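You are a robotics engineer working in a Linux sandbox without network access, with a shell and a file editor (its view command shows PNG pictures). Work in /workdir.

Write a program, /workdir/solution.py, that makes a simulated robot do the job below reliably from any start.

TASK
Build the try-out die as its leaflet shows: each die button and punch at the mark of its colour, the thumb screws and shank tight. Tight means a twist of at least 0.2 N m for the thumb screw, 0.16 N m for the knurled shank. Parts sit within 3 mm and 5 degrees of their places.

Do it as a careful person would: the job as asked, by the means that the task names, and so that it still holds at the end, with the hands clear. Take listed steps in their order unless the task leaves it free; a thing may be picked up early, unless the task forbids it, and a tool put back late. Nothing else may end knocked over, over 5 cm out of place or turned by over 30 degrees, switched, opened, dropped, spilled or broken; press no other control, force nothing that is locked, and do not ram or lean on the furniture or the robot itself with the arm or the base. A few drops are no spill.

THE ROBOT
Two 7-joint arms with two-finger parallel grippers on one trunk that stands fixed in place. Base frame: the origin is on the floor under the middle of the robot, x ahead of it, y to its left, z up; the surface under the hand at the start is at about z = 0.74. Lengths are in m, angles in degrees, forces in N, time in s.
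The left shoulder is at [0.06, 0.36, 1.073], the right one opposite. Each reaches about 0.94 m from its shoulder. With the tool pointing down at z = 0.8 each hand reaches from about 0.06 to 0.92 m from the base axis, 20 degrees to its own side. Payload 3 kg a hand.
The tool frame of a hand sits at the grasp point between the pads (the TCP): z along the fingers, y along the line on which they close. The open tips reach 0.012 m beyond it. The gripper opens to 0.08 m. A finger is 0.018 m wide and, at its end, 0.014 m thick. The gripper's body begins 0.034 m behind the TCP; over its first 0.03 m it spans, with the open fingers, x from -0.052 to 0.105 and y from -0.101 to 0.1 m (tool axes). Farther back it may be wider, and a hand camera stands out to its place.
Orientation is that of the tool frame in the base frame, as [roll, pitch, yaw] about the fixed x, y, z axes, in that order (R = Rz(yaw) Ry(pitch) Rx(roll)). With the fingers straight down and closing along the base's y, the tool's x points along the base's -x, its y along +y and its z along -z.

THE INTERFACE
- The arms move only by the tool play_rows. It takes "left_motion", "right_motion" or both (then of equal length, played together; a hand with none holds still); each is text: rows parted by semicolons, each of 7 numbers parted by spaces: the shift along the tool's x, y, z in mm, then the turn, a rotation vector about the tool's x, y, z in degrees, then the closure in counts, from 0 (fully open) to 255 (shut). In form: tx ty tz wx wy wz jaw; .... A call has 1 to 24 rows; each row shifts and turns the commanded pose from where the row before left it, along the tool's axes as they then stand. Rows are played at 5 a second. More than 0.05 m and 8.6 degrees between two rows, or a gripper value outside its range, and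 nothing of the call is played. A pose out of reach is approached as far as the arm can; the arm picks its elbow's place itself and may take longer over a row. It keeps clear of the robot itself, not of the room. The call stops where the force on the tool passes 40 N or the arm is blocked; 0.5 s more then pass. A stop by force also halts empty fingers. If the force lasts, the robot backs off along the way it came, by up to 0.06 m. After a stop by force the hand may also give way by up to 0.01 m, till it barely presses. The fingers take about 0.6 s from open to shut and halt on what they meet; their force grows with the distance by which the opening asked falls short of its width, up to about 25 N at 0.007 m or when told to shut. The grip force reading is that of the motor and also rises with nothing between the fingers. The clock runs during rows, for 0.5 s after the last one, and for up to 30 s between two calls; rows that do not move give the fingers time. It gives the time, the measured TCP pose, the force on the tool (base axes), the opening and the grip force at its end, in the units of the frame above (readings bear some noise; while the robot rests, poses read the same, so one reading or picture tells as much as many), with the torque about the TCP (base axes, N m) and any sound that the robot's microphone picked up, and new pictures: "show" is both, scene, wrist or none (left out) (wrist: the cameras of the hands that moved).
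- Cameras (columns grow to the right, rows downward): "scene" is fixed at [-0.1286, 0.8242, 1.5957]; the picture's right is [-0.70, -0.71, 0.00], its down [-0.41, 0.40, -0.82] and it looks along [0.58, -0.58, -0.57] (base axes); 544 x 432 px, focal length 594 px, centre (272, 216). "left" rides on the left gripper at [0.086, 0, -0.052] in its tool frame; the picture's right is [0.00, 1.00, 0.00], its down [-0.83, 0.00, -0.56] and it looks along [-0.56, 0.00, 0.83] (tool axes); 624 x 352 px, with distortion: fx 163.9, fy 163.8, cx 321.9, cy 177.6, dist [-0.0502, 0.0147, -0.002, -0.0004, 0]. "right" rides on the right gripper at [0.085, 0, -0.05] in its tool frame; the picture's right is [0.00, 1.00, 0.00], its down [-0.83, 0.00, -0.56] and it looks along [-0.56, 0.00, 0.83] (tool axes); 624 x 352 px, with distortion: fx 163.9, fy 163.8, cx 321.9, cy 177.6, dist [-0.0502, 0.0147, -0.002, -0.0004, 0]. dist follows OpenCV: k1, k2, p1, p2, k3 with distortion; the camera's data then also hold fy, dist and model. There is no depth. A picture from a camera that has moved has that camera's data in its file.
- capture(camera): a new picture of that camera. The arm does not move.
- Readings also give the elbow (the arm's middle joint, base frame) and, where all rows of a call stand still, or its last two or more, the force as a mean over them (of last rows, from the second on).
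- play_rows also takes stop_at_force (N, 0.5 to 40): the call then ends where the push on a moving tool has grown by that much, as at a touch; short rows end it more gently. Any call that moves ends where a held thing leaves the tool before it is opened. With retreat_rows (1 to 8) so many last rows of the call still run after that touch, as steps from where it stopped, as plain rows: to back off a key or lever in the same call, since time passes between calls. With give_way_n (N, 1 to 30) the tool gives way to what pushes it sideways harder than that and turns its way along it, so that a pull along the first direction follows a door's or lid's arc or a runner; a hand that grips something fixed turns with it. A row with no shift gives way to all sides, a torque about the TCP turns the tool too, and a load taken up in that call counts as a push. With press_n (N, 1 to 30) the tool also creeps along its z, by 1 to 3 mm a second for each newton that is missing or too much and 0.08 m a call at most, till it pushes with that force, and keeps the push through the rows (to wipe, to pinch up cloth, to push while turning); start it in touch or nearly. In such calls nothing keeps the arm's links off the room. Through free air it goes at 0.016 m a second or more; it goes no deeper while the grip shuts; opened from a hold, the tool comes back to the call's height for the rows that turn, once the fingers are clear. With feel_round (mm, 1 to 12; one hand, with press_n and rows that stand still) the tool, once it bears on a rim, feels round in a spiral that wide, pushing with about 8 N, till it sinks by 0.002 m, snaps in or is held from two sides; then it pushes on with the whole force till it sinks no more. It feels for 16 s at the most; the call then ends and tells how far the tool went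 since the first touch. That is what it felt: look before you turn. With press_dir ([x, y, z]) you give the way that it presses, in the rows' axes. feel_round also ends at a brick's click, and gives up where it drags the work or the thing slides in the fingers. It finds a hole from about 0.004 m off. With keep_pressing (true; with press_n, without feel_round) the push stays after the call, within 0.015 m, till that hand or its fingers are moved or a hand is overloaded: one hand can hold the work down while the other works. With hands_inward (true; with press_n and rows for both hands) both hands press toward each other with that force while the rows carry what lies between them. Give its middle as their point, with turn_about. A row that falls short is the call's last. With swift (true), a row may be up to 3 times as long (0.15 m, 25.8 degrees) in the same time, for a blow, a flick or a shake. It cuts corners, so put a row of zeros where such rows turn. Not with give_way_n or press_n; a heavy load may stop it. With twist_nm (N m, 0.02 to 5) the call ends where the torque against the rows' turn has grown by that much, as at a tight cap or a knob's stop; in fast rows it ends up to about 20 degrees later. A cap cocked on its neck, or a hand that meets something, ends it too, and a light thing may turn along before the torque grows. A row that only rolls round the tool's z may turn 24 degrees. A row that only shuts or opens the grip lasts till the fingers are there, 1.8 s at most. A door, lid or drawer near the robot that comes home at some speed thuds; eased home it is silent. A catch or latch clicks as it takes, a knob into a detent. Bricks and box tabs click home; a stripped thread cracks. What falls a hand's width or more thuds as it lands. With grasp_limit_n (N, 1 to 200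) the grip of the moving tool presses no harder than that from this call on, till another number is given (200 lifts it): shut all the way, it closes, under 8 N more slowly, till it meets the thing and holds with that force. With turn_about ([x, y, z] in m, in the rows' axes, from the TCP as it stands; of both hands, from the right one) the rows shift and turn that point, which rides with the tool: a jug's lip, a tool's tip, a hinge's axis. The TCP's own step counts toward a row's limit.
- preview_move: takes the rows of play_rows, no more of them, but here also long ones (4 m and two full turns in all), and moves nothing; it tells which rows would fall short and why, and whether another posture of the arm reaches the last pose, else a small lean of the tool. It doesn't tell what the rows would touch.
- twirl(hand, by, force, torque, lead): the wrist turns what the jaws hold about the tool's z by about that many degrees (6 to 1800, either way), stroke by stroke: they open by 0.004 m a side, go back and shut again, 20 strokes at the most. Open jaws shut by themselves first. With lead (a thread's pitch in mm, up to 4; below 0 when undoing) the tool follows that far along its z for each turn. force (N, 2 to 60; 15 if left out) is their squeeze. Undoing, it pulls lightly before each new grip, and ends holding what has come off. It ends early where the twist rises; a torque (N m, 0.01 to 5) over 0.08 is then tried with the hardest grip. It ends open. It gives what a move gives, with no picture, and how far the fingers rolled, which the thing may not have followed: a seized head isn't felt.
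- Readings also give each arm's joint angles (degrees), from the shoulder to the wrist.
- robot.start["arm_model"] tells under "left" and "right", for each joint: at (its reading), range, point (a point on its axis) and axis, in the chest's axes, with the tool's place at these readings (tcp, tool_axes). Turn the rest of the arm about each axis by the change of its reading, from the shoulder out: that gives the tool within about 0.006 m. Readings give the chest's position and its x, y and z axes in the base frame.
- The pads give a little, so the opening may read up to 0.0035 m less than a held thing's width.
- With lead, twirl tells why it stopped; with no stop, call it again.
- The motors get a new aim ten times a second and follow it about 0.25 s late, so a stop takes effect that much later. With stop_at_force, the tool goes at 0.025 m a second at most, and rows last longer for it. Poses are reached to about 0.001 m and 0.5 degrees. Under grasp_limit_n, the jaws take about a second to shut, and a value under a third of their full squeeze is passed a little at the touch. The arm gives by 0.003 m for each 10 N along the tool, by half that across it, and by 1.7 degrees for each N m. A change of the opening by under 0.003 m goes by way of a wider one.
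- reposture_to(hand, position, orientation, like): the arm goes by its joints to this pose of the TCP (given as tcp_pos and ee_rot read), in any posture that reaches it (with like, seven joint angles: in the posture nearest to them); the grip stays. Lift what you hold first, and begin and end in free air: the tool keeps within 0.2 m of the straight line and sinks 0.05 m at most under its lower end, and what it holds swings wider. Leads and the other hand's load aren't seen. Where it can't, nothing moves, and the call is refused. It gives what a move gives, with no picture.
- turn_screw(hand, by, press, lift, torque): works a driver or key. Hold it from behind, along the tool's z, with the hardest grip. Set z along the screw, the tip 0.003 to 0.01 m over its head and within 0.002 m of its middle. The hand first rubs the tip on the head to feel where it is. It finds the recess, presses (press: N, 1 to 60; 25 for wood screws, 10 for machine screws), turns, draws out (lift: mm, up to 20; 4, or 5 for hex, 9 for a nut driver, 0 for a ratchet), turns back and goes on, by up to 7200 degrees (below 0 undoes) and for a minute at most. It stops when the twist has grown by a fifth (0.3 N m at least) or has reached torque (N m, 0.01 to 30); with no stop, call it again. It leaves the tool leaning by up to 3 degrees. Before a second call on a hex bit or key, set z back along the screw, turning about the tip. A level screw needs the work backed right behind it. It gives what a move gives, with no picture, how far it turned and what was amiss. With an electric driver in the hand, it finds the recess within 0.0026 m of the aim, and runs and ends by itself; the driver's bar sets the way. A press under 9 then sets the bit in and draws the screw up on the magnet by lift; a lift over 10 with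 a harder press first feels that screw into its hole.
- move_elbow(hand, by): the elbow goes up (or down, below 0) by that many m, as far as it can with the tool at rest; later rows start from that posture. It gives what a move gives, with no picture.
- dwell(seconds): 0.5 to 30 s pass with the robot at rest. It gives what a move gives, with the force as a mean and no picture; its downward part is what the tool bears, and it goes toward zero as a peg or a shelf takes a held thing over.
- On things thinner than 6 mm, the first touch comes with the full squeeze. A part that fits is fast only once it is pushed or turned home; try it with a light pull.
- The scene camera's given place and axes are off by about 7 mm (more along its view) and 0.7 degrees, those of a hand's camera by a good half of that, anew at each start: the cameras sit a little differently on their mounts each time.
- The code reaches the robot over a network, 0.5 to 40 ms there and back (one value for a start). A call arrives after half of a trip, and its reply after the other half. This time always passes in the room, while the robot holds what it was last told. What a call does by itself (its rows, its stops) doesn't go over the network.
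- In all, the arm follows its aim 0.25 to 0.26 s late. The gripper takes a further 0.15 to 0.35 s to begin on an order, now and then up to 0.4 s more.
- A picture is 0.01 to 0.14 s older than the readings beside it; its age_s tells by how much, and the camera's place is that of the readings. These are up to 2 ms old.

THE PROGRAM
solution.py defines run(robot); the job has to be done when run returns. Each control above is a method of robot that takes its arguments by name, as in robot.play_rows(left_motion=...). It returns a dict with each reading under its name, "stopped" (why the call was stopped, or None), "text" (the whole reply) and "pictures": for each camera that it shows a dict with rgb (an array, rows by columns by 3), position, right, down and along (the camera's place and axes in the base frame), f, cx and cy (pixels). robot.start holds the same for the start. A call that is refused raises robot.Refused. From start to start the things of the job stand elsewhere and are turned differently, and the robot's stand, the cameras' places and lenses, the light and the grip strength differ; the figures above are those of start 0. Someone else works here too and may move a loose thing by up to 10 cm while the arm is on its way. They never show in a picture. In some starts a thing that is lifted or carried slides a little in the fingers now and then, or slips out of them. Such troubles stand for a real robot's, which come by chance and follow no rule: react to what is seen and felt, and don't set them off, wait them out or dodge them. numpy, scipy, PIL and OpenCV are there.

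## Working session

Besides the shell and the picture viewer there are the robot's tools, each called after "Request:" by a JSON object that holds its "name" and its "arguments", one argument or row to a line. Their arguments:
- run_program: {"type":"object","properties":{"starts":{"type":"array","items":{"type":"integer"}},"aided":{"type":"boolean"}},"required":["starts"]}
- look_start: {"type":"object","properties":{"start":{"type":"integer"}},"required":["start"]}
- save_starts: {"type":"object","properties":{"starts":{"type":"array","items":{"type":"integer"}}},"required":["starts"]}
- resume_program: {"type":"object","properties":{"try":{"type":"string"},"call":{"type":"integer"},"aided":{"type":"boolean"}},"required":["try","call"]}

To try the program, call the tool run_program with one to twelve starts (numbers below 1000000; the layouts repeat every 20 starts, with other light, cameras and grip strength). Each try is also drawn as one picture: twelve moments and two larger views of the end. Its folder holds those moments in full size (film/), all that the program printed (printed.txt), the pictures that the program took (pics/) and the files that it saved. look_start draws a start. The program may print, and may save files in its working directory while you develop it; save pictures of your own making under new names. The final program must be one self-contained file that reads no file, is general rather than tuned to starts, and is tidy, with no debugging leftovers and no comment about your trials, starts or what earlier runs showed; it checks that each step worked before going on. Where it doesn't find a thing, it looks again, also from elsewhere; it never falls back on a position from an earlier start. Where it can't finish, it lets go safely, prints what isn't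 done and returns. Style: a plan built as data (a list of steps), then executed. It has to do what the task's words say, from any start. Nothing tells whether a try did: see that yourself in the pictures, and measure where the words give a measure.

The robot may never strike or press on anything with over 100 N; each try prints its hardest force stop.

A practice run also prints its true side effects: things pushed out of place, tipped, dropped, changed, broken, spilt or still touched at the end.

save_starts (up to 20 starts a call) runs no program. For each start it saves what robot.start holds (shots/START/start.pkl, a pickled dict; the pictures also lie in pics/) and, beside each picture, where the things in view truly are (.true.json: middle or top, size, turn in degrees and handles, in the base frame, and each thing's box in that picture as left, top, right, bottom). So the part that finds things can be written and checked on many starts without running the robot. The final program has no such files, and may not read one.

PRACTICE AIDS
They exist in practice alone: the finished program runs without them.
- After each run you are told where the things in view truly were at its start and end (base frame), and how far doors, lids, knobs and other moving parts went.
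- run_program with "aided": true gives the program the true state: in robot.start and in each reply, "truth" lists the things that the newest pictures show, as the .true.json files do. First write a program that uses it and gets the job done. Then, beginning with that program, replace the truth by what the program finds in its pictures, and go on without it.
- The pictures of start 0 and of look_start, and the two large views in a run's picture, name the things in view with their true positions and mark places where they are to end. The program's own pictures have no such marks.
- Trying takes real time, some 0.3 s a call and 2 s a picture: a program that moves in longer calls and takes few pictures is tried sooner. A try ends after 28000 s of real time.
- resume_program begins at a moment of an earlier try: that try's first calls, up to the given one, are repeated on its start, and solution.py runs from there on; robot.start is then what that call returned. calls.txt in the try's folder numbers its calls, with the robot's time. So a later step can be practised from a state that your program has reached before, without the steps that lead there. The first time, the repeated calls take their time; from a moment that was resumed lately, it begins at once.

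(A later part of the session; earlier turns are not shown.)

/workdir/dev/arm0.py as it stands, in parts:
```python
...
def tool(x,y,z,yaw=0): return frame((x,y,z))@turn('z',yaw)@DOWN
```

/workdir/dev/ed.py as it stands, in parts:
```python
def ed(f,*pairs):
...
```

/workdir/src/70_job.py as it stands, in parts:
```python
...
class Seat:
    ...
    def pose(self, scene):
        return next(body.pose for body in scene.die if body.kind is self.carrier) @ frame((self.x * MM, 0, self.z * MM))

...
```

```bash
cd /workdir; cat src/40_arm.py; cat dev/extra.py; cat dev/mk.sh; cat dev/par.sh; head -30 dev/train.py
```

```text
# ------------------------------------------------------------------ the arms

class Trouble(Exception):
    """Something did not go as it should; the step may be tried again."""


class Linkage:
    """The joints of one arm."""

    def __init__(self, model, chest):
        self.zero = np.array(model["at"])
        self.low, self.high = np.transpose(model["range"])
        self.pivots = apply(chest, model["point"])
        self.axes = unit(np.array(model["axis"])) @ chest[:3, :3].T
        self.tool = chest @ frame(model["tcp"], Rotation.from_matrix(np.transpose(model["tool_axes"])).as_matrix())
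        self.shoulder = self.pivots[0]

    def forward(self, joints):
        """For each row of joint angles: the tool's pose, and the pivots and axes of the joints."""
        motion, pivots, axes = np.tile(np.eye(4), (len(joints), 1, 1)), [], []
        for pivot, axis, angles in zip(self.pivots, self.axes, np.radians(joints - self.zero).T):
            pivots.append(motion[:, :3, :3] @ pivot + motion[:, :3, 3])
            axes.append(motion[:, :3, :3] @ axis)
            motion[:, :3, :3] = motion[:, :3, :3] @ Rotation.from_rotvec(np.outer(angles, axis)).as_matrix()
            motion[:, :3, 3] = pivots[-1] - motion[:, :3, :3] @ pivot
        return motion @ self.tool, np.stack(pivots, 1), np.stack(axes, 1)

    def solve(self, poses):
        """For each tool pose: joint angles with the elbow up, and by how many degrees they are within limits."""
        poses = np.array(poses)
        joints = np.tile(self.zero, (len(poses), 1))
        for round_ in range(28):
            now, pivots, axes = self.forward(joints)
            along = now[:, :3, 2]
            twist = np.arctan2(np.sum(now[:, :3, 1] * poses[:, :3, 0] - now[:, :3, 0] * poses[:, :3, 1], 1),
                               np.sum(now[:, :3, :2] * poses[:, :3, :2], (1, 2)))
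            error = np.c_[4 * (poses - now)[:, :3, 3], np.cross(along, poses[:, :3, 2]) + along * twist[:, None]]
            effect = np.concatenate([4 * np.cross(axes, now[:, None, :3, 3] - pivots), axes], 2)
            ease = np.radians(-joints) * [0, 0, 0.5, 0, 0.1, 0, 0] * (round_ < 20)
            ease[:, 6] = twist * np.sum(along * axes[:, 6], 1)
            error -= np.einsum("njk,nj->nk", effect, ease)
            push = np.linalg.solve(effect.transpose(0, 2, 1) @ effect + 0.004 * np.eye(6), error[..., None])
            step = (effect @ push)[..., 0]
            joints = joints + np.degrees(ease + step / np.maximum(1, norm(step) / 0.35)[:, None])
        middle = (self.low + self.high) / 2
        joints = middle + wrapped(joints - middle)
        slack = np.minimum(np.minimum(joints - self.low, self.high - joints).min(1), np.abs(joints[:, 3]) - 38)
        return joints, np.where(norm(error) < 0.01, slack, -90)


class Arm:
    """One arm: what it last read, what it holds, and its moves."""

    def __init__(self, robot, name):
        start = robot.start
        self.robot, self.name = robot, name
        self.linkage = Linkage(start["arm_model"][name], frame(start["chest position"], np.transpose(start["chest axes"])))
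        self.rest = frame(self.linkage.shoulder * (1, 1.1, 1) + (0.3, 0, 0)) @ DOWN
        self.opening = self.width = OPEN
        self.load = None  # the body in the fingers, with its pose in the tool's frame
        self.snags = []   # the grasps that have failed
        self.read(start)
        self.camera = Camera(start["pictures"][name], self.pose)

    def read(self, reply):
        def reading(key):
            return np.array(reply[f"{self.name}_{key}"])

        before = self.width
        self.pose = frame(reading("tcp_pos"), Rotation.from_euler("xyz", reading("ee_rot"), degrees=True).as_matrix())
        self.width, self.joints, self.stopped = float(reading("grip_width")), reading("joint angles"), reply["stopped"]
        if self.load and (self.is_shut or self.width < before - 4 * MM):
            raise Trouble(f"the {self.load.kind.name} slipped")
        return reply

    def distance(self, points):
        return norm((points - self.linkage.shoulder)[..., :2])

    @property
    def is_shut(self):
        return self.width < 2.5 * MM

    @property
    def held(self):
        return Body(self.load.kind, self.pose @ self.load.pose)

    @property
    def at_rest(self):
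        return mismatch(self.pose, self.rest) < 0.03

    def play(self, poses, **options):
        """Goes through these poses, one to a row, till a call is stopped."""
        jaw = round(255 * (1 - self.opening / OPEN))
        steps = [step_between(np.eye(4), inverse(a) @ b) for a, b in zip([self.pose, *poses], poses)]
        rows = [" ".join(f"{value:.3f}" for value in (*step[:3] / MM, *np.degrees(step[3:]))) + f" {jaw}" for step in steps]
        for first in range(0, len(rows), 24):
            self.read(self.robot.play_rows(**{f"{self.name}_motion": ";".join(rows[first:first + 24])}, **options))
            if self.stopped:
                return

    def move(self, *targets, pace=0.03, **options):
        """Goes along straight lines through these poses, by at most `pace` metres in a row."""
        self.play(along_lines([self.pose, *targets], pace, 8), **options)

    def settle(self, target, within=0.5 * MM):
        """Goes to a pose close by, and takes up what the joints have left over."""
        for _ in range(4):
            if mismatch(self.pose, target) > within:
                self.move(target, pace=5 * MM, stop_at_force=10)
                if self.stopped:
                    return

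    def raise_elbow(self):
        """Brings the elbow back up, where the plans take it to be."""
        joints, slack = self.linkage.solve([self.pose])
        now, wanted = self.linkage.forward(np.vstack([self.joints, joints]))[1][:, 3, 2]
        if slack[0] > 0 and wanted - now > 0.015:
            self.read(self.robot.move_elbow(hand=self.name, by=float(wanted - now)))

    def untwist(self):
        """At rest, brings the joints back to the posture that the plans take them to have."""
        angles = Rotation.from_matrix(self.rest[:3, :3]).as_euler("xyz", degrees=True)
        self.read(self.robot.reposture_to(hand=self.name, position=self.rest[:3, 3].tolist(), orientation=angles.tolist(),
                                          like=self.linkage.solve([self.rest])[0][0].tolist()))

    def grip(self, opening):
        if opening != self.opening:
            self.opening = opening
            self.play([self.pose])

    def twirl(self, torque, lead):
        """Turns what is between the fingers in, by three turns at most. Gives the twist that ended it, if one did."""
        self.read(self.robot.twirl(hand=self.name, by=1080, force=30, torque=torque, lead=lead))
        slipping = re.search(r"at about ([\d.]+) N m", self.stopped or "")
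        return float(slipping[1]) if slipping else torque * ("torque asked" in (self.stopped or ""))

    def look(self):
        self.read(self.robot.dwell(seconds=0.5))
        return View(self.robot.capture(camera=self.name)["pictures"][self.name], self.camera, self.pose, self.width)


# ---- dev only: cut-off
class _Cut(Exception): pass
_rec=Job.recover
def _r(s):
    T=[x.split(':')[0] for x in _S['trouble'] if 'slipped' not in x]
    if (len(T)>2 and T[-1]==T[-2]==T[-3]) or _S['t']>3500: raise _Cut()
    _rec(s)
Job.recover=_r
_ins=Job.inspect
def _n(s,*a):
    if _S['t']>3600: raise _Cut()
    return _ins(s,*a)
Job.inspect=_n
cd /workdir; cat src/*.py dev/logtail.py "$@" > solution.py; python -m py_compile solution.py
# par.sh script: all 20 layouts on two CPUs
export OMP_NUM_THREADS=1; cd /workdir
s=$1; shift; L=${*:-0 1 2 3 4 5 6 7 8 9 10 11 12 13 14 15 16 17 18 19}
echo $L | tr ' ' '\n' | xargs -P2 -I{} sh -c "python dev/$s {} > /tmp/par_{}.txt 2>&1"
for n in $L; do cut -c1-800 /tmp/par_$n.txt; done
import numpy as np,cv2,glob,sys,time,pickle,os
from scipy.linalg.blas import sgemm
cv2.setNumThreads(0)
def acc(a,b,c): sgemm(1.,b.T,a.T,1.,c.T,overwrite_c=1)
class Net:
    def __init__(s,C,share):
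        r=np.random.default_rng(0);s.down=[1,2,3,3,3] if share else [1,2,3,7,8];s.up=[6,5,4,4] if share else [6,5,4,9]
        s.W=[(r.normal(size=(9,12 if i==0 else C,C))*np.sqrt((2 if i not in(4,5,6,9) else 1)/(9*(12 if i==0 else C)))).astype('f') for i in range(7 if share else 10)]+[(r.normal(size=(C,13))*.1).astype('f')]
        s.b=[np.zeros(w.shape[-1],'f') for w in s.W]
    def conv(s,x,i):
        N,H,W,C=x.shape;p=np.zeros((N,H+2,W+2,C),'f');p[:,1:-1,1:-1]=x;p=p.reshape(-1,C);w=s.W[i];O=w.shape[-1];m=len(p)-2*(W+3)
        y=np.empty((len(p),O),'f');y[:]=s.b[i];off=[a*(W+2)+b for a in range(3) for b in range(3)]
        for a in range(0,m,4096):
            e=min(m,a+4096)
            for k,o in enumerate(off): acc(p[o+a:o+e],w[k],y[a:e])
        y=np.maximum(y.reshape(N,H+2,W+2,O)[:,:H,:W],0)
        def back(g):
            G=np.zeros((N,H+2,W+2,O),'f');np.multiply(g,y>0,out=G[:,:H,:W]);G=G.reshape(-1,O);s.gb[i]+=np.ones(len(G),'f')@G;d=np.zeros_like(p);wt=np.ascontiguousarray(w.transpose(0,2,1))
            for a in range(0,m,4096):
                e=min(m,a+4096)
                for k,o in enumerate(off):
                    s.gW[i][k]+=p[o+a:o+e].T@G[a:e]
                    if i: acc(G[a:e],wt[k],d[o+a:o+e])
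            return d.reshape(N,H+2,W+2,C)[:,1:-1,1:-1]
        return y,back
    def level(s,x,l):
        a,b1=s.conv(x,s.down[l])
        if l==4: return a,b1
        c,b2=s.level(pool(a)*.25,l+1);y,b3=s.conv(a+up(c),s.up[l])
        def back(g):
```

```bash
cd /workdir; PYTHONPATH=dev python - <<'E'
from ed import ed
ed('70',"            if arm.pose[2, 3] < tool[2, 3] + 2 * MM:\n","            if arm.pose[2, 3] < tool[2, 3] + np.clip((slide - fall) / 3, 2 * MM, 5 * MM):\n")
E
sh dev/mk.sh dev/extra.py; cat dev/logtail.py; cat dev/p2.py; cat dev/p3.py; sed -n 30,80p dev/train.py
```

```text
# ---- dev logging
import pickle as _pk,time as _tm,traceback as _tb,builtins as _bi
np.set_printoptions(precision=2,suppress=True,linewidth=200)
_L=open('log.txt','w');_V=open('views.pkl','wb');_S=dict(t=0,n=0,depth=0,truth=[],job=None,last=None,trouble=[])
def _log(*a): _bi.print('%6.1f'%_S['t'],'  '*_S['depth'],*a,file=_L,flush=True)
def print(*a): _log('PRINT',*a);_S['trouble'].append(' '.join(map(str,a))[:110])
def _pr(p): return '%s y%.1f t%.1f'%((p[:3,3]*1000).round(1),heading(p[:,0]),angle_between(p[:3,2],UP))
def _err(b):
    c=[t for t in _S['truth'] if t['name']==b.kind.name]
    if not c: return f'{b.kind.name} {_pr(b.pose)}'
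    t=min(c,key=lambda t:norm(b.middle-t['centre']));return f"{b.kind.name} {_pr(b.pose)} err {((b.middle-t['centre'])/MM).round(1)} trueT {t['tilt']}"
class _R:
    def __init__(s,r): s.r=r;s.start=r.start;s.Refused=r.Refused
    def __getattr__(s,n):
        def f(**k):
            r=getattr(s.r,n)(**k);_S['t']=r.get('t',_S['t'])
            if n=='capture':
                a=next(a for a in _S['job'].arms if a.name==k['camera']);p=dict(r['pictures'][a.name]);p['rgb']=cv2.imencode('.png',p['rgb'])[1];_S['truth']=r.get('truth') or [];sc=_S['job'].scene
                _pk.dump(dict(arm=a.name,pic=p,tool=a.pose,width=a.width,truth=r.get('truth'),joints=a.joints,t=_S['t'],mount=a.camera.mount,load=a.load and (a.load.kind.name,a.load.pose),
                  scene=sc and [[(b.kind.name,b.pose) for b in g] for g in ([sc.bench],sc.fixtures,sc.die,sc.loose)]),_V);_V.flush();_log('. view',_S['n']);_S['n']+=1
            elif n!='dwell':
                h=k.get('hand') or ('left' if 'left_motion' in k else 'right');o={a:b for a,b in k.items() if 'motion' not in a and a not in('hand','press_dir')};x=[l for l in r['text'].split('\n') if l and not l.startswith(('t:','left_','right_','chest','left joints','right joints','stops so'))]
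                _log('.',n[:5],h[0],k.get(h+'_motion','').count(';')+1,*[f'{a[:5]}={b}' for a,b in o.items()],(np.array(r[h+'_tcp_pos'])*1000).round(1),'F',r[h+'_wrist_force'],'w',round(r[h+'_grip_width']*1000,1),*([np.round(r[h+'_joint angles'])] if not o else []),*(['!!']+x if x else []))
            return r
        return f
def _wrap(owner,name,post=None):
    g=globals();f=g[name] if owner is None else getattr(owner,name)
    def w(*a,**k):
        t=_tm.process_time()
        if not post: _log(name,*[x.kind.name for x in a if hasattr(x,'kind')])
        _S['depth']+=1
        try: r=f(*a,**k)
        finally: _S['depth']-=1
        if post: _log(name,post(r,*a),'(%.1fs)'%(_tm.process_time()-t))
        return r
    if owner is None: g[name]=w
    else: setattr(owner,name,w)
for _n in 'take put let_go recover overview push'.split():
    if hasattr(Job,_n): _wrap(Job,_n)
_wrap(None,'plan_transfer',lambda T,arms,p,*a:_err(p)+(' BLOCKED' if T.cost>=BLOCKED else f' {T.arm.name} cost {T.cost:.1f} lean {angle_between(T.grasp[:3,2],-UP):.0f} hold {_pr(T.hold)} out {(np.array(T.way_out[-1])/MM).round()}'))
_wrap(None,'plan_push',lambda T,*a:f'{T.cost:.1f}'+(f' {_pr(T.grasp)} {(T.way_out[0]/MM).round()}' if T.arm and T.cost<99 else ''))
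_wrap(Scene,'confirm_die',lambda r,s,*a:_err(s.die[0]))
_wrap(None,'plan_drag',lambda r,*a:r)
_wrap(None,'plan_release',lambda r,*a:'cost %.1f fall %.0f'%(r[0],r[2]/MM)) if 0 else 0
_wrap(Scene,'find_die',lambda r,s,*a:_err(s.die[0]))
_wrap(Scene,'find_parts',lambda r,s,*a:'missing '+str([k.name for k in (collections.Counter(PARTS)-collections.Counter(b.kind for b in s.die+s.loose)).elements()]))
_wrap(Job,'check_load',lambda r,j,a,*x:_err(Body(a.load.kind,a.pose@a.load.pose))+' hold '+_pr(a.load.pose))
_wrap(Scene,'went_down',lambda r,s,p,v:f'{r} {_err(p)}')
_wrap(Job,'lower',lambda r,*a:r)
_wrap(Seat,'holds',lambda r,seat,p,sc:f'{r} {_err(p)} off {((p.middle-apply(seat.pose(sc),p.shape.middle))/MM).round(1)}')
_wrap(None,'lock_on',lambda r,b,*a:'%s %.2f'%(b[0].kind.name,r))
def _state(a,**k):
    sc=_S['job'].scene;return dict(arm=a.name,tool=a.pose,width=a.width,opening=a.opening,joints=a.joints,t=_S['t'],load=a.load and (a.load.kind.name,a.load.pose),scene=sc and [[(b.kind.name,b.pose) for b in g] for g in ([sc.bench],sc.fixtures,sc.die,sc.loose)],**k)
_route=route
def route(a,tg,sc):
    try: return _route(a,tg,sc)
    except Trouble: _pk.dump(_state(a,target=tg),_V);raise
_att=Job.attempt
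def _a(s,step):
    _log('STEP',step.name,'cpu %.0f'%_tm.process_time());return _att(s,step)
Job.attempt=_a
_init=Job.__init__
def _i(s,r): _S['job']=s;_init(s,r)
Job.__init__=_i
_run=run
def run(robot):
    _pk.dump(dict(robot.start),_V);t=_tm.process_time()
    try: _run(_R(robot))
    except Exception: _log(_tb.format_exc());_S['trouble'].append('CRASH '+_tb.format_exc()[-150:])
    _bi.print('cpu %.0f'%(_tm.process_time()-t),len(_S['trouble']),[x[:60] for x in _S['trouble'][-2:]])
# kinematic dry run of the plan; N or N:seed (one part dropped at random)
exec(open('/workdir/dev/p1.py').read().split("\nif __name__")[0])
recognise=lambda rgb:(None,None)
Scene.find_die=lambda *a:None
Scene.went_down=lambda *a:True
class Dry(Job):
    def __init__(s,arms,S): s.arms,s.scene,s.fitted,s.o=arms,S,{},[]
    def inspect(s,kind,near): return min((p for p in s.scene.loose if p.kind is kind),key=lambda p:norm(p.middle-near)),[]
    def look_at(s,*a): return []
    def take(s,part,views,T): s.T,s.part,s.tilt=T,part,part.tilt;s.scene.loose.remove(part)
    def put(s,arm,place):
        T=s.T;c,g,f=plan_release(arm,T.hold,T.width,T.target,s.scene.bodies());goal=T.target.poses[g];seat=isinstance(place,Seat)
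        arm.pose=shifted(T.grasp,T.way_out[-1]);arm.joints=arm.linkage.solve([arm.pose])[0][0];arm.width=T.width;arm.opening=0;arm.load=Body(s.part.kind,T.hold);bad=''
        try: route(arm,shifted(goal,UP*(T.target.slide+.015))@inverse(T.hold),s.scene)
        except Trouble: bad=' NOROUTE'
        if T.cost>7 or not seat or bad: s.o.append(f"{short(s.part.kind)}{' T%.0f'%s.tilt*int(s.tilt>5)} {arm.name[0]}{T.cost:.0f} w{T.width/MM:.0f} L{lean(T.grasp):.0f}/{lean(goal@inverse(T.hold)):.0f}"+(f' f{f/MM:.0f}' if seat else f' >{(goal[:3,3]/MM).round().astype(int)} T{angle_between(goal[:3,2],UP):.0f}')+bad)
        s.scene.loose.append(Body(s.part.kind,goal))
    def push(s,part,T):
        st,sh=T.grasp,T.way_out[0];s.o.append(f'PUSH {short(part.kind)} {(sh[:2]/MM).round()} L{lean(st):.0f}');part.pose=shifted(part.pose,sh-unit(sh)*.004)
if __name__=='__main__':
 for n in map(int,sys.argv[1:]):
    arms,S,o=dragged(n);J=Dry(arms,S);T0=time.process_time()
    for seat in SEATS+[SHANK_SEAT]:
        try: J.fit(seat)
        except Trouble as e:
            J.o.append('FAIL '+str(e));pickle.dump([[(b.kind.name,b.pose) for b in g] for g in (S.die,S.loose)],open(f'/tmp/fail{n}.pkl','wb'));p=J.inspect(seat.kind,seat.pose(S)[:3,3])[0];S.loose.remove(p);S.die.append(Body(seat.kind,seat.pose(S)))
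    print(n,len(o),(S.die[0].pose[:2,3]/MM).round(),'%.0fs'%(time.process_time()-T0),' | '.join(J.o),flush=True)
# random-drop planner study; args: seeds
exec(open('/workdir/dev/p2.py').read().split("\nif __name__")[0])
@functools.cache
def base(n):
    arms,S,o=dragged(n);return arms,S,[(b.kind,b.pose) for b in S.loose],S.die[0]
def case(seed):
    r=np.random.default_rng(seed);n=seed%20;arms,S,L,shoe=base(n);S.loose=[Body(k,p) for k,p in L];S.die=[shoe];ALL=SEATS+[SHANK_SEAT];k=r.integers(len(ALL))
    for seat in ALL[:k+1]:
        p=min((p for p in S.loose if p.kind is seat.kind),key=lambda p:norm(p.middle-seat.pose(S)[:3,3]));S.loose.remove(p)
        if seat is not ALL[k]: S.die.append(Body(seat.kind,seat.pose(S)))
    B=S.bodies()
    while True:
        c=p.middle+(seat.pose(S)[:3,3]-p.middle)*max(r.uniform(-.6,1),0)+r.normal(size=3)*(.045 if p.kind.is_round else .01)
        t=r.choice([0,90,90,90,180]) if p.kind.is_round else 0
        if p.kind.ends_alike: t%=180
        if t==0 and not p.kind.stands: continue
        w=turn('z',r.uniform(0,360) if p.kind.is_round else heading(p.pose[:,0])+r.normal()*30)@turn('y',t);w=shifted(w,c-apply(w,p.shape.middle));w=shifted(w,UP*(BENCH_Z-apply(w,p.shape.hull)[:,2].min()))
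        for h in 0,.012,.022:
            q=Body(p.kind,shifted(w,UP*h))
            if min(b.gaps(q.shape,shifted(q.pose,UP*MM/2)[None],MM)[0] for b in B)>0 and (h==.022 and not p.kind.is_round and min(b.gaps(q.shape,shifted(q.pose,-UP*MM)[None],MM)[0] for b in B)<0 or min(b.distance(q.middle*(1,1,0)+UP*(BENCH_Z+h-MM)) for b in B)<0): S.loose.append(q);return arms,S,seat,q
if __name__=='__main__':
 for seed in map(int,sys.argv[1:]):
    arms,S,seat,q=case(seed);J=Dry(arms,S);T0=time.process_time();h=f'{seed} {short(q.kind)} T{q.tilt:.0f} {(apply(inverse(S.bench.pose),q.middle)/MM).round().astype(int)}'
    try: J.fit(seat)
    except Trouble as e: J.o.append('FAIL '+str(e)[-25:])
    print(h,'%.0fs'%(time.process_time()-T0),' | '.join(J.o),flush=True)
        def back(g):
            g=b3(g);return b1(g+up(b2(pool(g))*.25))
        return y,back
    def __call__(s,x):
        a,b1=s.conv(x,0);h,b2=s.level(a,0);hf=h.reshape(-1,h.shape[-1])
        def back(g):
            s.gW=[np.zeros_like(w) for w in s.W];s.gb=[np.zeros_like(w) for w in s.b]
            s.gW[-1]+=(g@hf).T;s.gb[-1]+=g.sum(1);b1(b2((g.T@s.W[-1].T).reshape(h.shape)))
        return s.W[-1].T@hf.T+s.b[-1][:,None],back
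def pool(a): a=a[:,::2]+a[:,1::2];return a[:,:,::2]+a[:,:,1::2]
def up(a): return a.repeat(2,2).repeat(2,1)
MIX=np.array([[1/3,4,0],[1/3,-4,-4],[1/3,0,4]],'f')
def feats(rgb):
    x=np.log((rgb+10)/100).astype('f')@MIX;return np.concatenate([x[:,i::2,j::2] for i in(0,1) for j in(0,1)],-1)
PW=np.array([0,0,0,.15,.25,.3,.1,.8,.5,2,2])
def hard(c): return (c==9)&(cv2.dilate((c==5).astype('uint8'),np.ones((5,5)))>0)
class Stream:
    def __init__(s,files,r,size=2500):
        s.F,s.r,s.pool=files,r,[]
        while len(s.pool)<size: s.more()
    def more(s):
        r=s.r;a=cv2.imread(s.F[r.integers(len(s.F))],-1);c=a[::2,::2,3]&15;p=PW*np.bincount(c.ravel(),minlength=16)[:11]**.5;p[0]=25
        for j in r.choice(11,int(np.clip(p.sum()/14,3,12)),p=p/p.sum()):
            y,x=divmod(r.choice(np.flatnonzero(c==j)),312) if j else (r.uniform(0,130),r.uniform(0,312));s.pool.append((a,2*x,2*y))
        h=np.flatnonzero(hard(c))
        for _ in range(2*(len(h)>25)): y,x=divmod(r.choice(h),312);s.pool.append((a,2*x,2*y))
    def batch(s,n,Z=128):
        r=s.r;X=[];Y=[];size=len(s.pool)
        for _ in range(n):
            a,x,y=s.pool.pop(r.integers(len(s.pool)));z=int(Z*np.exp(r.uniform(-.3,.25))) if r.random()<.3 else Z
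            x=int(np.clip(x+r.uniform(-45,45)-z/2,0,624-z));y=int(np.clip(y+r.uniform(-45,45)-z/2,0,352-z));a=a[y:y+z,x:x+z];im=a[...,:3].astype('f')/.8;l=np.ascontiguousarray(a[...,3])
            if z!=Z: im=np.maximum(cv2.resize(im,(Z,Z),interpolation=cv2.INTER_CUBIC),0);l=cv2.resize(l,(Z,Z),interpolation=cv2.INTER_NEAREST_EXACT)
            if r.random()<.3: im=cv2.GaussianBlur(im,(0,0),r.uniform(.3,1))
            m=(im@np.full((3,1),1/3,'f'));im=np.maximum(m+(im-m)*np.float32(np.exp(r.normal()*.08)),0)
            im=120*cv2.pow(im/120,float(np.exp(r.normal()*.06)))*np.exp(r.normal()*.15+r.normal(size=3)*.012).astype('f')
            if r.random()<.3: im=np.maximum(im+r.standard_normal(im.shape,'f')*np.float32(r.uniform(0,2.5)),0)
            if r.random()<.5: im,l=im[:,::-1],l[:,::-1]
            if r.random()<.4: q=r.integers(4);im,l=np.rot90(im,q),np.rot90(l,q)
            X.append(im);Y.append(l)
        while len(s.pool)<size: s.more()
        s.pool=s.pool[:size+12] if len(s.pool)<2600 else s.pool[:2500]
        return feats(np.array(X)),quarters(np.array(Y))
def quarters(Y): return np.array([Y[:,i::2,j::2].ravel() for i in(0,1) for j in(0,1)])
CW=np.array([.5,1,1,1,1,1,1,2.5,2,3.5,3.5,0,0,0,0,0],'f')
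def loss(z,Y):
    p=np.exp(z[:11]-z[:11].max(0));p/=p.sum(0);i=np.arange(Y.shape[1]);C=Y&15;W=CW[C]/4;g=np.zeros_like(z);g[:11]=p*W.sum(0);L=0
    for y,c,w in zip(Y,np.minimum(C,10),W):
        g[c,i]-=w;m=np.flatnonzero((c>=7)&(w>0));g[11:,m]+=.4*(1/(1+np.exp(-np.clip(z[11:,m],-20,20)))-np.array([y[m]&16>0,y[m]&32>0]))
    return -4*(w*np.log(p[c,i]+1e-9)).mean(),g/len(i)
def evaluate(net,F):
    M=np.zeros(16*11)
```

```bash
cd /workdir; cat src/50_scene.py; cat src/20_things.py
```

```text
# ------------------------------------------------------------------ what stands where

def resting_poses(kind, place):
    """Rough poses in which a part may rest with its middle or its head at a place."""
    shape = kind.shape
    if kind.is_round:
        ways = [np.eye(4)] + [turn("z", a) @ turn("y", tilt)
                              for a in range(0, 180 if kind.ends_alike else 360, 20) for tilt in kind.lies]
        ways += [turn("x", 180)] * (not kind.ends_alike)
        ways += [turn("z", a) @ turn("y", lean) for a in range(0, 360, 45) for lean in (50, 120) if not kind.stands]
        anchors, levels = (shape.middle, UP * (shape.high[2] - 4 * MM)), (0, 12 * MM)
    else:
        tilts = [np.eye(4), turn("x", 25), turn("x", -25), turn("y", 9), turn("y", -9)]
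        ways = [turn("z", a) @ tilt for a in range(0, 180, 10) for tilt in tilts]
        anchors, levels = (shape.middle,), (0, 12 * MM, 22 * MM)
    poses = []
    for way, anchor in itertools.product(ways, anchors):
        pose = shifted(way, place - apply(way, anchor))
        lowest = apply(pose, shape.hull)[:, 2].min()
        poses += [pose] + [shifted(pose, UP * (BENCH_Z + level - lowest)) for level in levels]
    return np.array(poses)


def find_bench(views):
    """The pose, facing the robot, at which the bench covers the most of what looks like it and the least of the room."""
    ticks = np.arange(-100, 101) * 0.015
    grid, patch = lattice(ticks, ticks, [BENCH_Z])[:, :, 0], lattice(ticks[55:-55], ticks[55:-55], [-MM / 2])[:, :, 0]
    backdrops = [Backdrop(view, []) for view in views]
    votes = np.max([[backdrop.evidence(grid, colour)[1] for backdrop in backdrops] for colour in (SLATE, GREEN, BLUE)], 0)
    ayes, noes, options = np.maximum(votes.max(0), 0), np.clip(-votes.sum(0), 0, 1), []
    for spin in (turn("z", angle) for angle in np.arange(-120, 120, 1.5)):
        whole, in_view = (1.0 * (Body(kind, spin).distance(patch) < 0) for kind in (BENCH, BENCH_IN_VIEW))
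        scores = (cv2.filter2D(ayes, -1, whole) - cv2.filter2D(noes, -1, in_view)) * (grid @ spin[:3, 0] > 0.4)
        options.append((scores.max(), shifted(spin, grid.reshape(-1, 3)[scores.argmax()])))
    score, pose = max(options, key=lambda option: option[0])
    if score < 400:
        raise Trouble("the bench is not in sight")
    return pose


def find_flat(kind, backdrops, grid):
    """The best pose of a large thing that stands flat at the height of the bench."""
    places = sightings(kind.colour, backdrops, grid, (6, 6, 0))[:2]
    if not len(places):
        raise Trouble(f"the {kind.name} is not in sight")
    seeds = np.array([frame((*place[:2], BENCH_Z)) @ turn("z", a) for place in places for a in range(0, 360, 10)])
    play = kind.shape.reach / MM / 8
    return best_poses(kind, seeds, freedom(play, play, yaw=6), backdrops, [], 20)[0]


def by_gold_mark(body, backdrops):
    """The body's pose or that pose turned end for end, whichever puts its first mark on something gold."""
    (x0, x1), (y0, y1), (z, _) = body.shape.marks[0]
    patch = lattice(np.linspace(x0 - 3 * MM, x1 + 3 * MM, 9), np.linspace(y0 - 4 * MM, y1 + 4 * MM, 9), [z + MM])

    def warmth(pose):
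        points, total = apply(pose, patch[:, :, 0]), 0
        for backdrop in backdrops:
            light = backdrop.view.light_at(backdrop.view.project(points))[backdrop.evidence(points, GOLD)[0]]
            total += np.sum(light[:, 0] > 2 * light[:, 2])
        return total

    return max((body.pose, body.pose @ turn("z", 180)), key=warmth)


def facing(backdrops, place, count=5):
    """The nearest views that have a place in sight."""
    clear = [backdrop for backdrop in backdrops if backdrop.evidence(place[None] + UP * 5 * MM, ORANGE)[1][0]]
    return sorted(clear or backdrops, key=lambda backdrop: norm(backdrop.eye - place))[:count]


class Scene:
    """All that is known of the room, the tray and board, the die (its shoe first) and the loose parts."""

    def __init__(self, views):
        self.bench = Body(BENCH, find_bench(views))
        self.fixtures, self.die, self.loose = [Body(UNSEEN, self.bench.pose)], [], []

    @property
    def room(self):
        return [self.bench, Body(LEAFLET_STAND, self.bench.pose @ LEAFLET_ON_BENCH), Body(WALLS, self.bench.pose)]

    @property
    def missing(self):
        """How many parts have not been found."""
        return (collections.Counter(PARTS) - collections.Counter(body.kind for body in self.die + self.loose)).total()

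    def bodies(self, but=()):
        return [body for body in (*self.room, *self.fixtures, *self.die, *self.loose) if body not in but]

    def from_front_edge(self, points):
        return apply(inverse(self.bench.pose), points)[..., 0] - BENCH.shape.low[0]

    def from_edges(self, points):
        return np.min((BENCH.shape.high - np.abs(apply(inverse(self.bench.pose), points)))[..., :2], -1)

    def grid(self, spacing, heights, place=None, radius=1.0):
        """Points over the bench, or over the piece of it round a place."""
        middle = np.zeros(3) if place is None else apply(inverse(self.bench.pose), place)
        middle = np.clip(middle, BENCH.shape.low, BENCH.shape.high)
        low, high = np.maximum(middle - radius, BENCH.shape.low), np.minimum(middle + radius, BENCH.shape.high)
        return apply(self.bench.pose, lattice(spread(low[0], high[0], spacing), spread(low[1], high[1], spacing), heights))

    def find_fixtures(self, views):
        """Finds the tray, the board and the shoe, and from them how the cameras sit on the hands."""
        backdrops, found = [Backdrop(view, self.room[:2]) for view in views], []
        for kind in TRAY, BOARD, SHOE:
            body = Body(kind, find_flat(kind, backdrops, self.grid(0.01, [0.015])))
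            if kind is BOARD:
                body.pose = body.pose @ turn("z", 90 * (abs(body.pose[:, 0] @ self.bench.pose[:, 0]) < 0.7))
            if kind is SHOE:
                body.pose = by_gold_mark(body, backdrops)
            found.append(body)
            for backdrop in backdrops:
                backdrop.add(body)
        cameras = list(dict.fromkeys(view.camera for view in views))
        for spans in np.geomspace(8, 1.5, 30), np.geomspace(3, 1.5, 8):
            align([([body], freedom(10, 10, yaw=3)) for body in found], views, [], spans, cameras)
            trays = [Body(TRAY, found[0].pose @ turn("z", angle)) for angle in range(0, 360, 90)]
            found[0] = max(trays, key=lambda tray: agreement([tray], views, []))
        align([([self.bench], freedom(20, 20, yaw=3))], views, found + self.room[1:2], (16, 12, 8, 6, 4, 2))
        self.fixtures, self.die = found[:2], found[2:]

    def find_die(self, views, others=()):
        """Makes the poses of the shoe and of all that is fitted to it agree with new views."""
        shoe, before, others = self.die[0], self.die[0].pose, [*self.bodies(but=self.die), *others]
        if lock_on(self.die, freedom(6, 6, yaw=4), views, others) < 0.45:
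            move_together(self.die, before)
            pose = find_flat(SHOE, [Backdrop(view, others) for view in views], self.grid(0.01, [0.02], shoe.middle, 0.2))
            pose = max((pose, pose @ turn("z", 180)), key=lambda pose: pose[:, 0] @ before[:, 0])
            if lock_on(self.die, freedom(6, 6, yaw=4), views, others, [pose]) < 0.4:
                move_together(self.die, before)
                raise Trouble("the die shoe is not where it was")
        plates = [body for body in self.die if not body.kind.is_round]
        align([([plate], freedom(0.3, 0.3, yaw=0.2)) for plate in plates], views, others + self.die, (2, 1.5, 1.5))

    def confirm_die(self, view, held):
        """Checks in one view, past a part in the hand, that the die stands where it did."""
        plates = [body for body in self.die if not body.kind.is_round]
        others = [*self.bodies(but=self.die), held]
        areas = [coverage(plate.kind, plate.pose[None], [Backdrop(view, [*self.bodies(but=[plate]), held])], plate.middle)
                 for plate in plates]
        score, whole = np.sum(areas, (0, 2))
        if score < -0.2 * whole - 150 * MM ** 2:
            raise Trouble("the die shoe is not where it was")
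        align([(self.die, freedom(0.3, 0.3, yaw=0.1))], [view], others, (2, 1.5, 1.5))

    def went_down(self, part, views):
        """Whether a part is where it is expected: neither gone, nor cocked, nor stuck higher up."""
        others = self.bodies(but=[part])
        backdrops = [Backdrop(view, others) for view in views]

        def merit(change):
            trial = Body(part.kind, part.pose @ change)
            align([([trial], freedom(0.15, 0.15, yaw=0.2))], views, others, (2, 1.5, 1.5))
            area = coverage(part.kind, trial.pose[None], backdrops, part.middle)[0][0]
            return max(area, 0) * agreement([trial], views, others)

        right = [frame(UP * height * MM) for height in (0, 1, 2)]
        wrong = [frame(UP * height * MM) for height in (5, 8, 11, 15, 20)]
        wrong += [frame(UP * 2 * MM) @ turn("z", a) @ turn("y", 16) for a in range(0, 360, 30) if part.kind.is_round]
        is_down = max(map(merit, wrong)) < 1.05 * max(map(merit, right)) + 10 * MM ** 2
        align([([part], freedom(0.3, 0.3, yaw=0.2))], views, others, (2, 1.5, 1.5))
        return is_down and likeness(part, backdrops) > (0.6 if part.kind is SCREW else 0.3)

    def find_parts(self, views, place=None, radius=1.0):
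        """Finds the loose parts anew, all over the bench or round a place."""
        doubted = [part for part in self.loose if place is None or norm((part.middle - place)[:2]) < radius]
        backdrops = [Backdrop(view, self.bodies(but=doubted)) for view in views]
        self.loose = [part for part in self.loose if part not in doubted]
        grid = self.grid(4 * MM, np.arange(6, 126, 6) * MM, place, radius + 0.02)
        unfitted = collections.Counter(PARTS) - collections.Counter(body.kind for body in self.die)
        for colour in sorted({kind.colour for kind in unfitted}):
            kinds = [kind for kind in unfitted.elements() if kind.colour == colour]
            places = (sightings(colour, backdrops, grid, (1, 1, 1)) if kinds[0].is_round
                      else sightings(colour, backdrops, grid[::3, ::3], (2, 2, 1)))
            self.find_colour(kinds, places, backdrops, doubted)
        for part in doubted:
            if (sum(other.kind is part.kind for other in self.loose) < unfitted[part.kind] and likeness(part, backdrops) > -0.1
                    and all(norm(part.middle - other.middle) > 15 * MM for other in self.loose)):
                self.loose.append(part)

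    def find_colour(self, kinds, places, backdrops, former):
        """Explains the sightings of one colour by parts of these kinds, the part that explains the most first."""
        def merit(part, near, place, support):
            return plausibility(part.kind, part.pose[None], near, place, support)[0]

        offers, bodies = [], self.bodies()
        for place, kind in itertools.product(places[:2 * len(kinds) + 1], dict.fromkeys(kinds)):
            near = facing(backdrops, place)
            support = [body for body in bodies if body.distance(place) < 2 * kind.shape.reach + 0.02] or [self.bench]
            free = freedom(5, 5, 4, 15, 15, 15) if kind.is_round else freedom(15, 15, 4, 4, 4, 6)
            poses = best_poses(kind, resting_poses(kind, place), free, near, support)[:3]
            poses += [part.pose for part in former if part.kind is kind and part.distance(place) < 0.01]
            offers += [(Body(kind, pose), near, place, support) for pose in poses]
        while offers := [offer for offer in offers if offer[0].kind in kinds and is_there(*offer[:2]) and merit(*offer) > 0]:
            favourite, near, *where = max(offers, key=lambda offer: merit(*offer))
            rivals = [part for part, *_ in offers if norm(part.middle - favourite.middle) < 0.025
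                      and merit(part, near, *where) > 0.65 * merit(favourite, near, *where)]
            views = [backdrop.view for backdrop in near]
            shares = {part: self.sharpen(part, views) for part in rivals}
            part = max(rivals, key=lambda part: merit(part, near, *where) * shares[part])
            offers = [offer for offer in offers if offer[0] not in rivals]
            is_extra = sum(other.kind is part.kind for other in self.die + self.loose) >= PARTS.count(part.kind)
            if shares[part] > (0.5 if is_extra else 0.25):
                if len(part.shape.marks):
                    part.pose = by_gold_mark(part, near)
                kinds.remove(part.kind)
                self.loose.append(part)
                for backdrop in backdrops:
                    backdrop.add(part)

    def sharpen(self, part, views):
        """Lays a part's edges on those in the views and sets it on what bears it. Gives the agreement."""
        others, about_middle = self.bodies(but=[part]), frame(part.shape.middle)
        if not part.kind.is_round:
            rolled = [part.pose @ about_middle @ turn("x", a) @ inverse(about_middle) for a in (-30, -15, 15, 30)]
            lock_on([part], freedom(4, 4, 1, 3, 1, 2, part.pose[:3, :3]), views, others, rolled)
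        align([([part], freedom(1, 1, 1, 3, 3, 3))], views, others, (3, 2, 2, 1.5, 1.5))
        if part.kind.ends_alike and part.tilt > 90:
            part.pose = part.pose @ about_middle @ turn("x", 180) @ inverse(about_middle)
        if np.radians(part.tilt) * part.shape.reach < (1.5 * MM if part.kind.stands else 0.8 * MM):
            part.pose = frame(part.middle) @ turn("z", heading(part.pose[:, 0])) @ inverse(about_middle)
        poses = np.array([shifted(part.pose, UP * height) for height in np.linspace(4 * MM, -4 * MM, 21)])
        gaps = np.min([body.gaps(part.shape, poses, MM) for body in others], 0)
        if borne := np.argmax(gaps < min(gaps[0], 0) - 0.2 * MM):
            part.pose = poses[borne - 1]
        align([([part], freedom(1, 1, yaw=2))], views, others, (2, 1.5, 1.5))
        return agreement([part], views, others)


# ------------------------------------------------------------------ the things of the job

ROOM, SLATE, GREEN, BLUE, STEEL, DARK, ORANGE, GOLD, RED, BLACK, SILVER = range(11)


@dataclasses.dataclass(frozen=True, eq=False)
class Kind:
    """A kind of thing. A part stands on z = 0 the way up that it is fitted."""

    name: str
    colour: int
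    shape: Shape
    grips: tuple = ()         # at which heights (mm) the fingers may hold it
    ends_alike: bool = False  # it may be fitted either way up
    stands: bool = True       # it stands safely on a flat place
    lies: tuple = (90,)       # how far from upright it is when it lies on a flat place

    @property
    def is_round(self):
        return not len(self.shape.boxes)


def button(name, colour, bore):
    shape = Shape(rounds=[(0, 0, 0, 20, 8)], holes=[(0, 0, 0, 20, bore)], spacing=2.5)
    return Kind(f"{name} die button", colour, shape, (16, 12), ends_alike=True)


def punch(name, colour, tip):
    shape = Shape(rounds=[(0, 0, 0, 14, tip), (0, 0, 14, 51, 5.5), (0, 0, 51, 59, 7.5)], spacing=2.5)
    return Kind(f"{name} punch", colour, shape, (55, 39), stands=False, lies=(87,))


BUTTONS = button("gold", GOLD, 2.8), button("black", BLACK, 4), button("silver", SILVER, 5)
PUNCHES = punch("gold", GOLD, 2.5), punch("black", BLACK, 3.5), punch("silver", SILVER, 4.5)
COLLAR = Kind("brass collar", GOLD, Shape(rounds=[(0, 0, 0, 16, 12)], holes=[(0, 0, 0, 16, 7)]), (12, 8), True)
SPRING = Kind("die spring", RED, Shape(rounds=[(0, 0, 0, 30, 10.8)], holes=[(0, 0, 0, 30, 7)]), (26, 22, 17), True)
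SCREW = Kind("thumb screw", SILVER, Shape(rounds=[(0, 0, 0, 24, 3), (0, 0, 24, 32, 6.5), (0, 0, 32, 42, 12.5)],
                                          spacing=2.5), (37, 9), stands=False, lies=(73, 90))
SHANK = Kind("knurled shank", BLACK, Shape(rounds=[(0, 0, 0, 40, 12.5)], holes=[(0, 0, 0, 12, 5)]), (34, 27, 20, 8))

STATIONS, POSTS, SCREW_HOLES = (-25, 0, 25), (-76, 76), (-48, 48)
SHOE = Kind("die shoe", BLUE, Shape(
    boxes=[(-100, 100, -40, 40, 0, 22)], rounds=[(x, 0, 22, 103, 6) for x in POSTS],
    holes=[(x, 0, 14, 22, 8.9) for x in STATIONS], marks=[(x - 6, x + 6, -33, -27, 22, 22) for x in STATIONS],
    spacing=5))
GUIDE_PLATE = Kind("guide plate", STEEL, Shape(
    boxes=[(-90, 90, -20, 20, 0, 10)], holes=[(x, 0, 0, 10, r) for x, r in zip(POSTS + STATIONS, (7, 7, 3.9, 4.9, 5.9))],
    marks=[(x - 6, x + 6, -18, -12, 10, 10) for x in STATIONS[:2]], spacing=5), (5,))
PUNCH_PLATE = Kind("punch plate", DARK, Shape(
    boxes=[(-90, 90, -20, 20, 0, 12)],
    holes=[(x, 0, 0, 12, 7) for x in POSTS + STATIONS] + [(x, 0, 0, 12, 4.3) for x in SCREW_HOLES], spacing=5), (6,))
TOP_PLATE = Kind("top plate", ORANGE, Shape(
    boxes=[(-62, 62, -20, 20, 0, 16)], rounds=[(0, 0, 16, 26, 4)],
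    holes=[(x, 0, 0, 9, 9) for x in STATIONS] + [(x, 0, 0, 16, 4.1) for x in SCREW_HOLES], spacing=5), (8, 14))
BARE_STEEL = {kind: Kind("posts or stud", SILVER, Shape(rounds=kind.shape.rounds / MM)) for kind in (SHOE, TOP_PLATE)}
PARTS = (GUIDE_PLATE, PUNCH_PLATE, TOP_PLATE, *BUTTONS, *PUNCHES, COLLAR, COLLAR, SPRING, SPRING, SCREW, SCREW, SHANK)

BENCH_Z = 0.74
BENCH = Kind("bench", SLATE, Shape(boxes=[(-216, 216, -636, 636, -30, 0)], spacing=25))
BENCH_IN_VIEW = Kind("bench", SLATE, Shape(
    boxes=[(-216, 10, -636, 636, -1, 0), (10, 216, -636, -400, -1, 0), (10, 216, 400, 636, -1, 0)], spacing=20))
WALLS = Kind("walls and shelf", ROOM, Shape(
    boxes=[(219, 400, -800, 900, -300, 900), (-800, 400, -800, -639, -300, 900), (80, 219, -325, 325, 395, 600),
           (130, 219, 225, 275, 320, 395), (130, 219, -275, -225, 320, 395)], spacing=100))
UNSEEN = Kind("what has not been looked at", ROOM, Shape(
    boxes=[(-216, 216, -636, 636, 0, 115), (-800, 400, -800, -620, -300, 900)], spacing=200))
CLUTTER = Kind("where a loose part may stand", ROOM, Shape(boxes=[(-216, 216, -636, 636, 0, 72)], spacing=200))
BERTH = Kind("room to be left round a punch", ROOM, Shape(rounds=[(0, 0, 0, 66, 25)], spacing=10))
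LEAFLET_STAND = Kind("leaflet", ROOM, Shape(boxes=[(0, 190, -210, 210, 0, 297)], spacing=10))
LEAFLET_ON_BENCH = frame((0.0125, 0, 0)) @ turn("y", 28)
TRAY = Kind("parts tray", GREEN, Shape(
    boxes=[(-100, 100, -120, 120, 0, 12), (63, 87, -35, 115, 47, 65), (63, 87, -35, -27, 12, 47),
           (63, 87, 107, 115, 12, 47), (-40, 40, -102, -78, 12, 38)],
    rounds=[(x, y, 12, 20, 4.5) for x, y in ((0, 95), (0, 36), (0, -26), (-72, -93), (-72, -45))],
    holes=[(75, y, 47, 65, 6.6) for y in (-10, 40, 90)] + [(x, -90, 13, 38, 3.9) for x in (-24, 24)], spacing=7))
TRAY_TOPS = (0, -90, 38), (75, 15, 65), (75, 65, 65)
HOLDERS = ([(75, y, 14) for y in (-10, 40, 90)], 51), ([(x, -90, 14) for x in (-24, 24)], 24)
SHOE_DRAG_RADIUS = 0.08
BOARD = Kind("plate board", GREEN, Shape(
    boxes=[(-100, 100, -100, 100, 0, 12), (-95, 95, -40, -30, 12, 22), (-95, 95, 30, 40, 12, 22)], spacing=7))

DOWN = turn("y", 180)
OPEN = 80 * MM
PALM = Kind("hand", ROOM, Shape(
    boxes=[(-23, 23, -103, 103, -60, -34), (-32, 32, -103, 103, -100, -60), (-52, -23, -17, 17, -83, -46),
           (72, 110, -14, 14, -84, -49), (30, 80, -8, 8, -100, -66)], rounds=[(0, 0, -290, -100, 48)], spacing=12))


@functools.cache
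def fingers(opening_mm, closing_mm=0):
    """The fingers at an opening, with the space that they sweep as they close by so much."""
    inner, outer = (opening_mm - closing_mm) / 2, opening_mm / 2
    return Kind("fingers", ROOM, Shape(
        boxes=[(-9, 9, inner, outer + 14, -7, 12), (-11, 11, inner + 6, outer + 25, -34, -7),
               (-9, 9, -outer - 14, -inner, -7, 12), (-11, 11, -outer - 25, -inner - 6, -34, -7)], spacing=5))
```

```bash
cd /workdir; time timeout 560 sh dev/par.sh p2.py 18 3 8 5
```

```text
18 1 [626.  17.] 48s PUSH gp [  1. -19.] L22 | PUSH gp [  1. -19.] L22 | gp T86 l29 w59 L23/3 >[551 370 757] T87 | gp T87 l19 w15 L3/90 >[730 428 754] T0 | sp T86 l8 w15 L26/60 f8
3 0 [ 276. -598.] 50s bc r7 w24 L0/0 f42 | ts T90 r11 w25 L15/90 f0
8 1 [ 593. -112.] 24s sp T100 l15 w15 L10/90 >[730 278 754] T0
5 1 [ 606. -117.] 23s 
real	1m18.004s
user	2m29.009s
sys	0m0.443s
```

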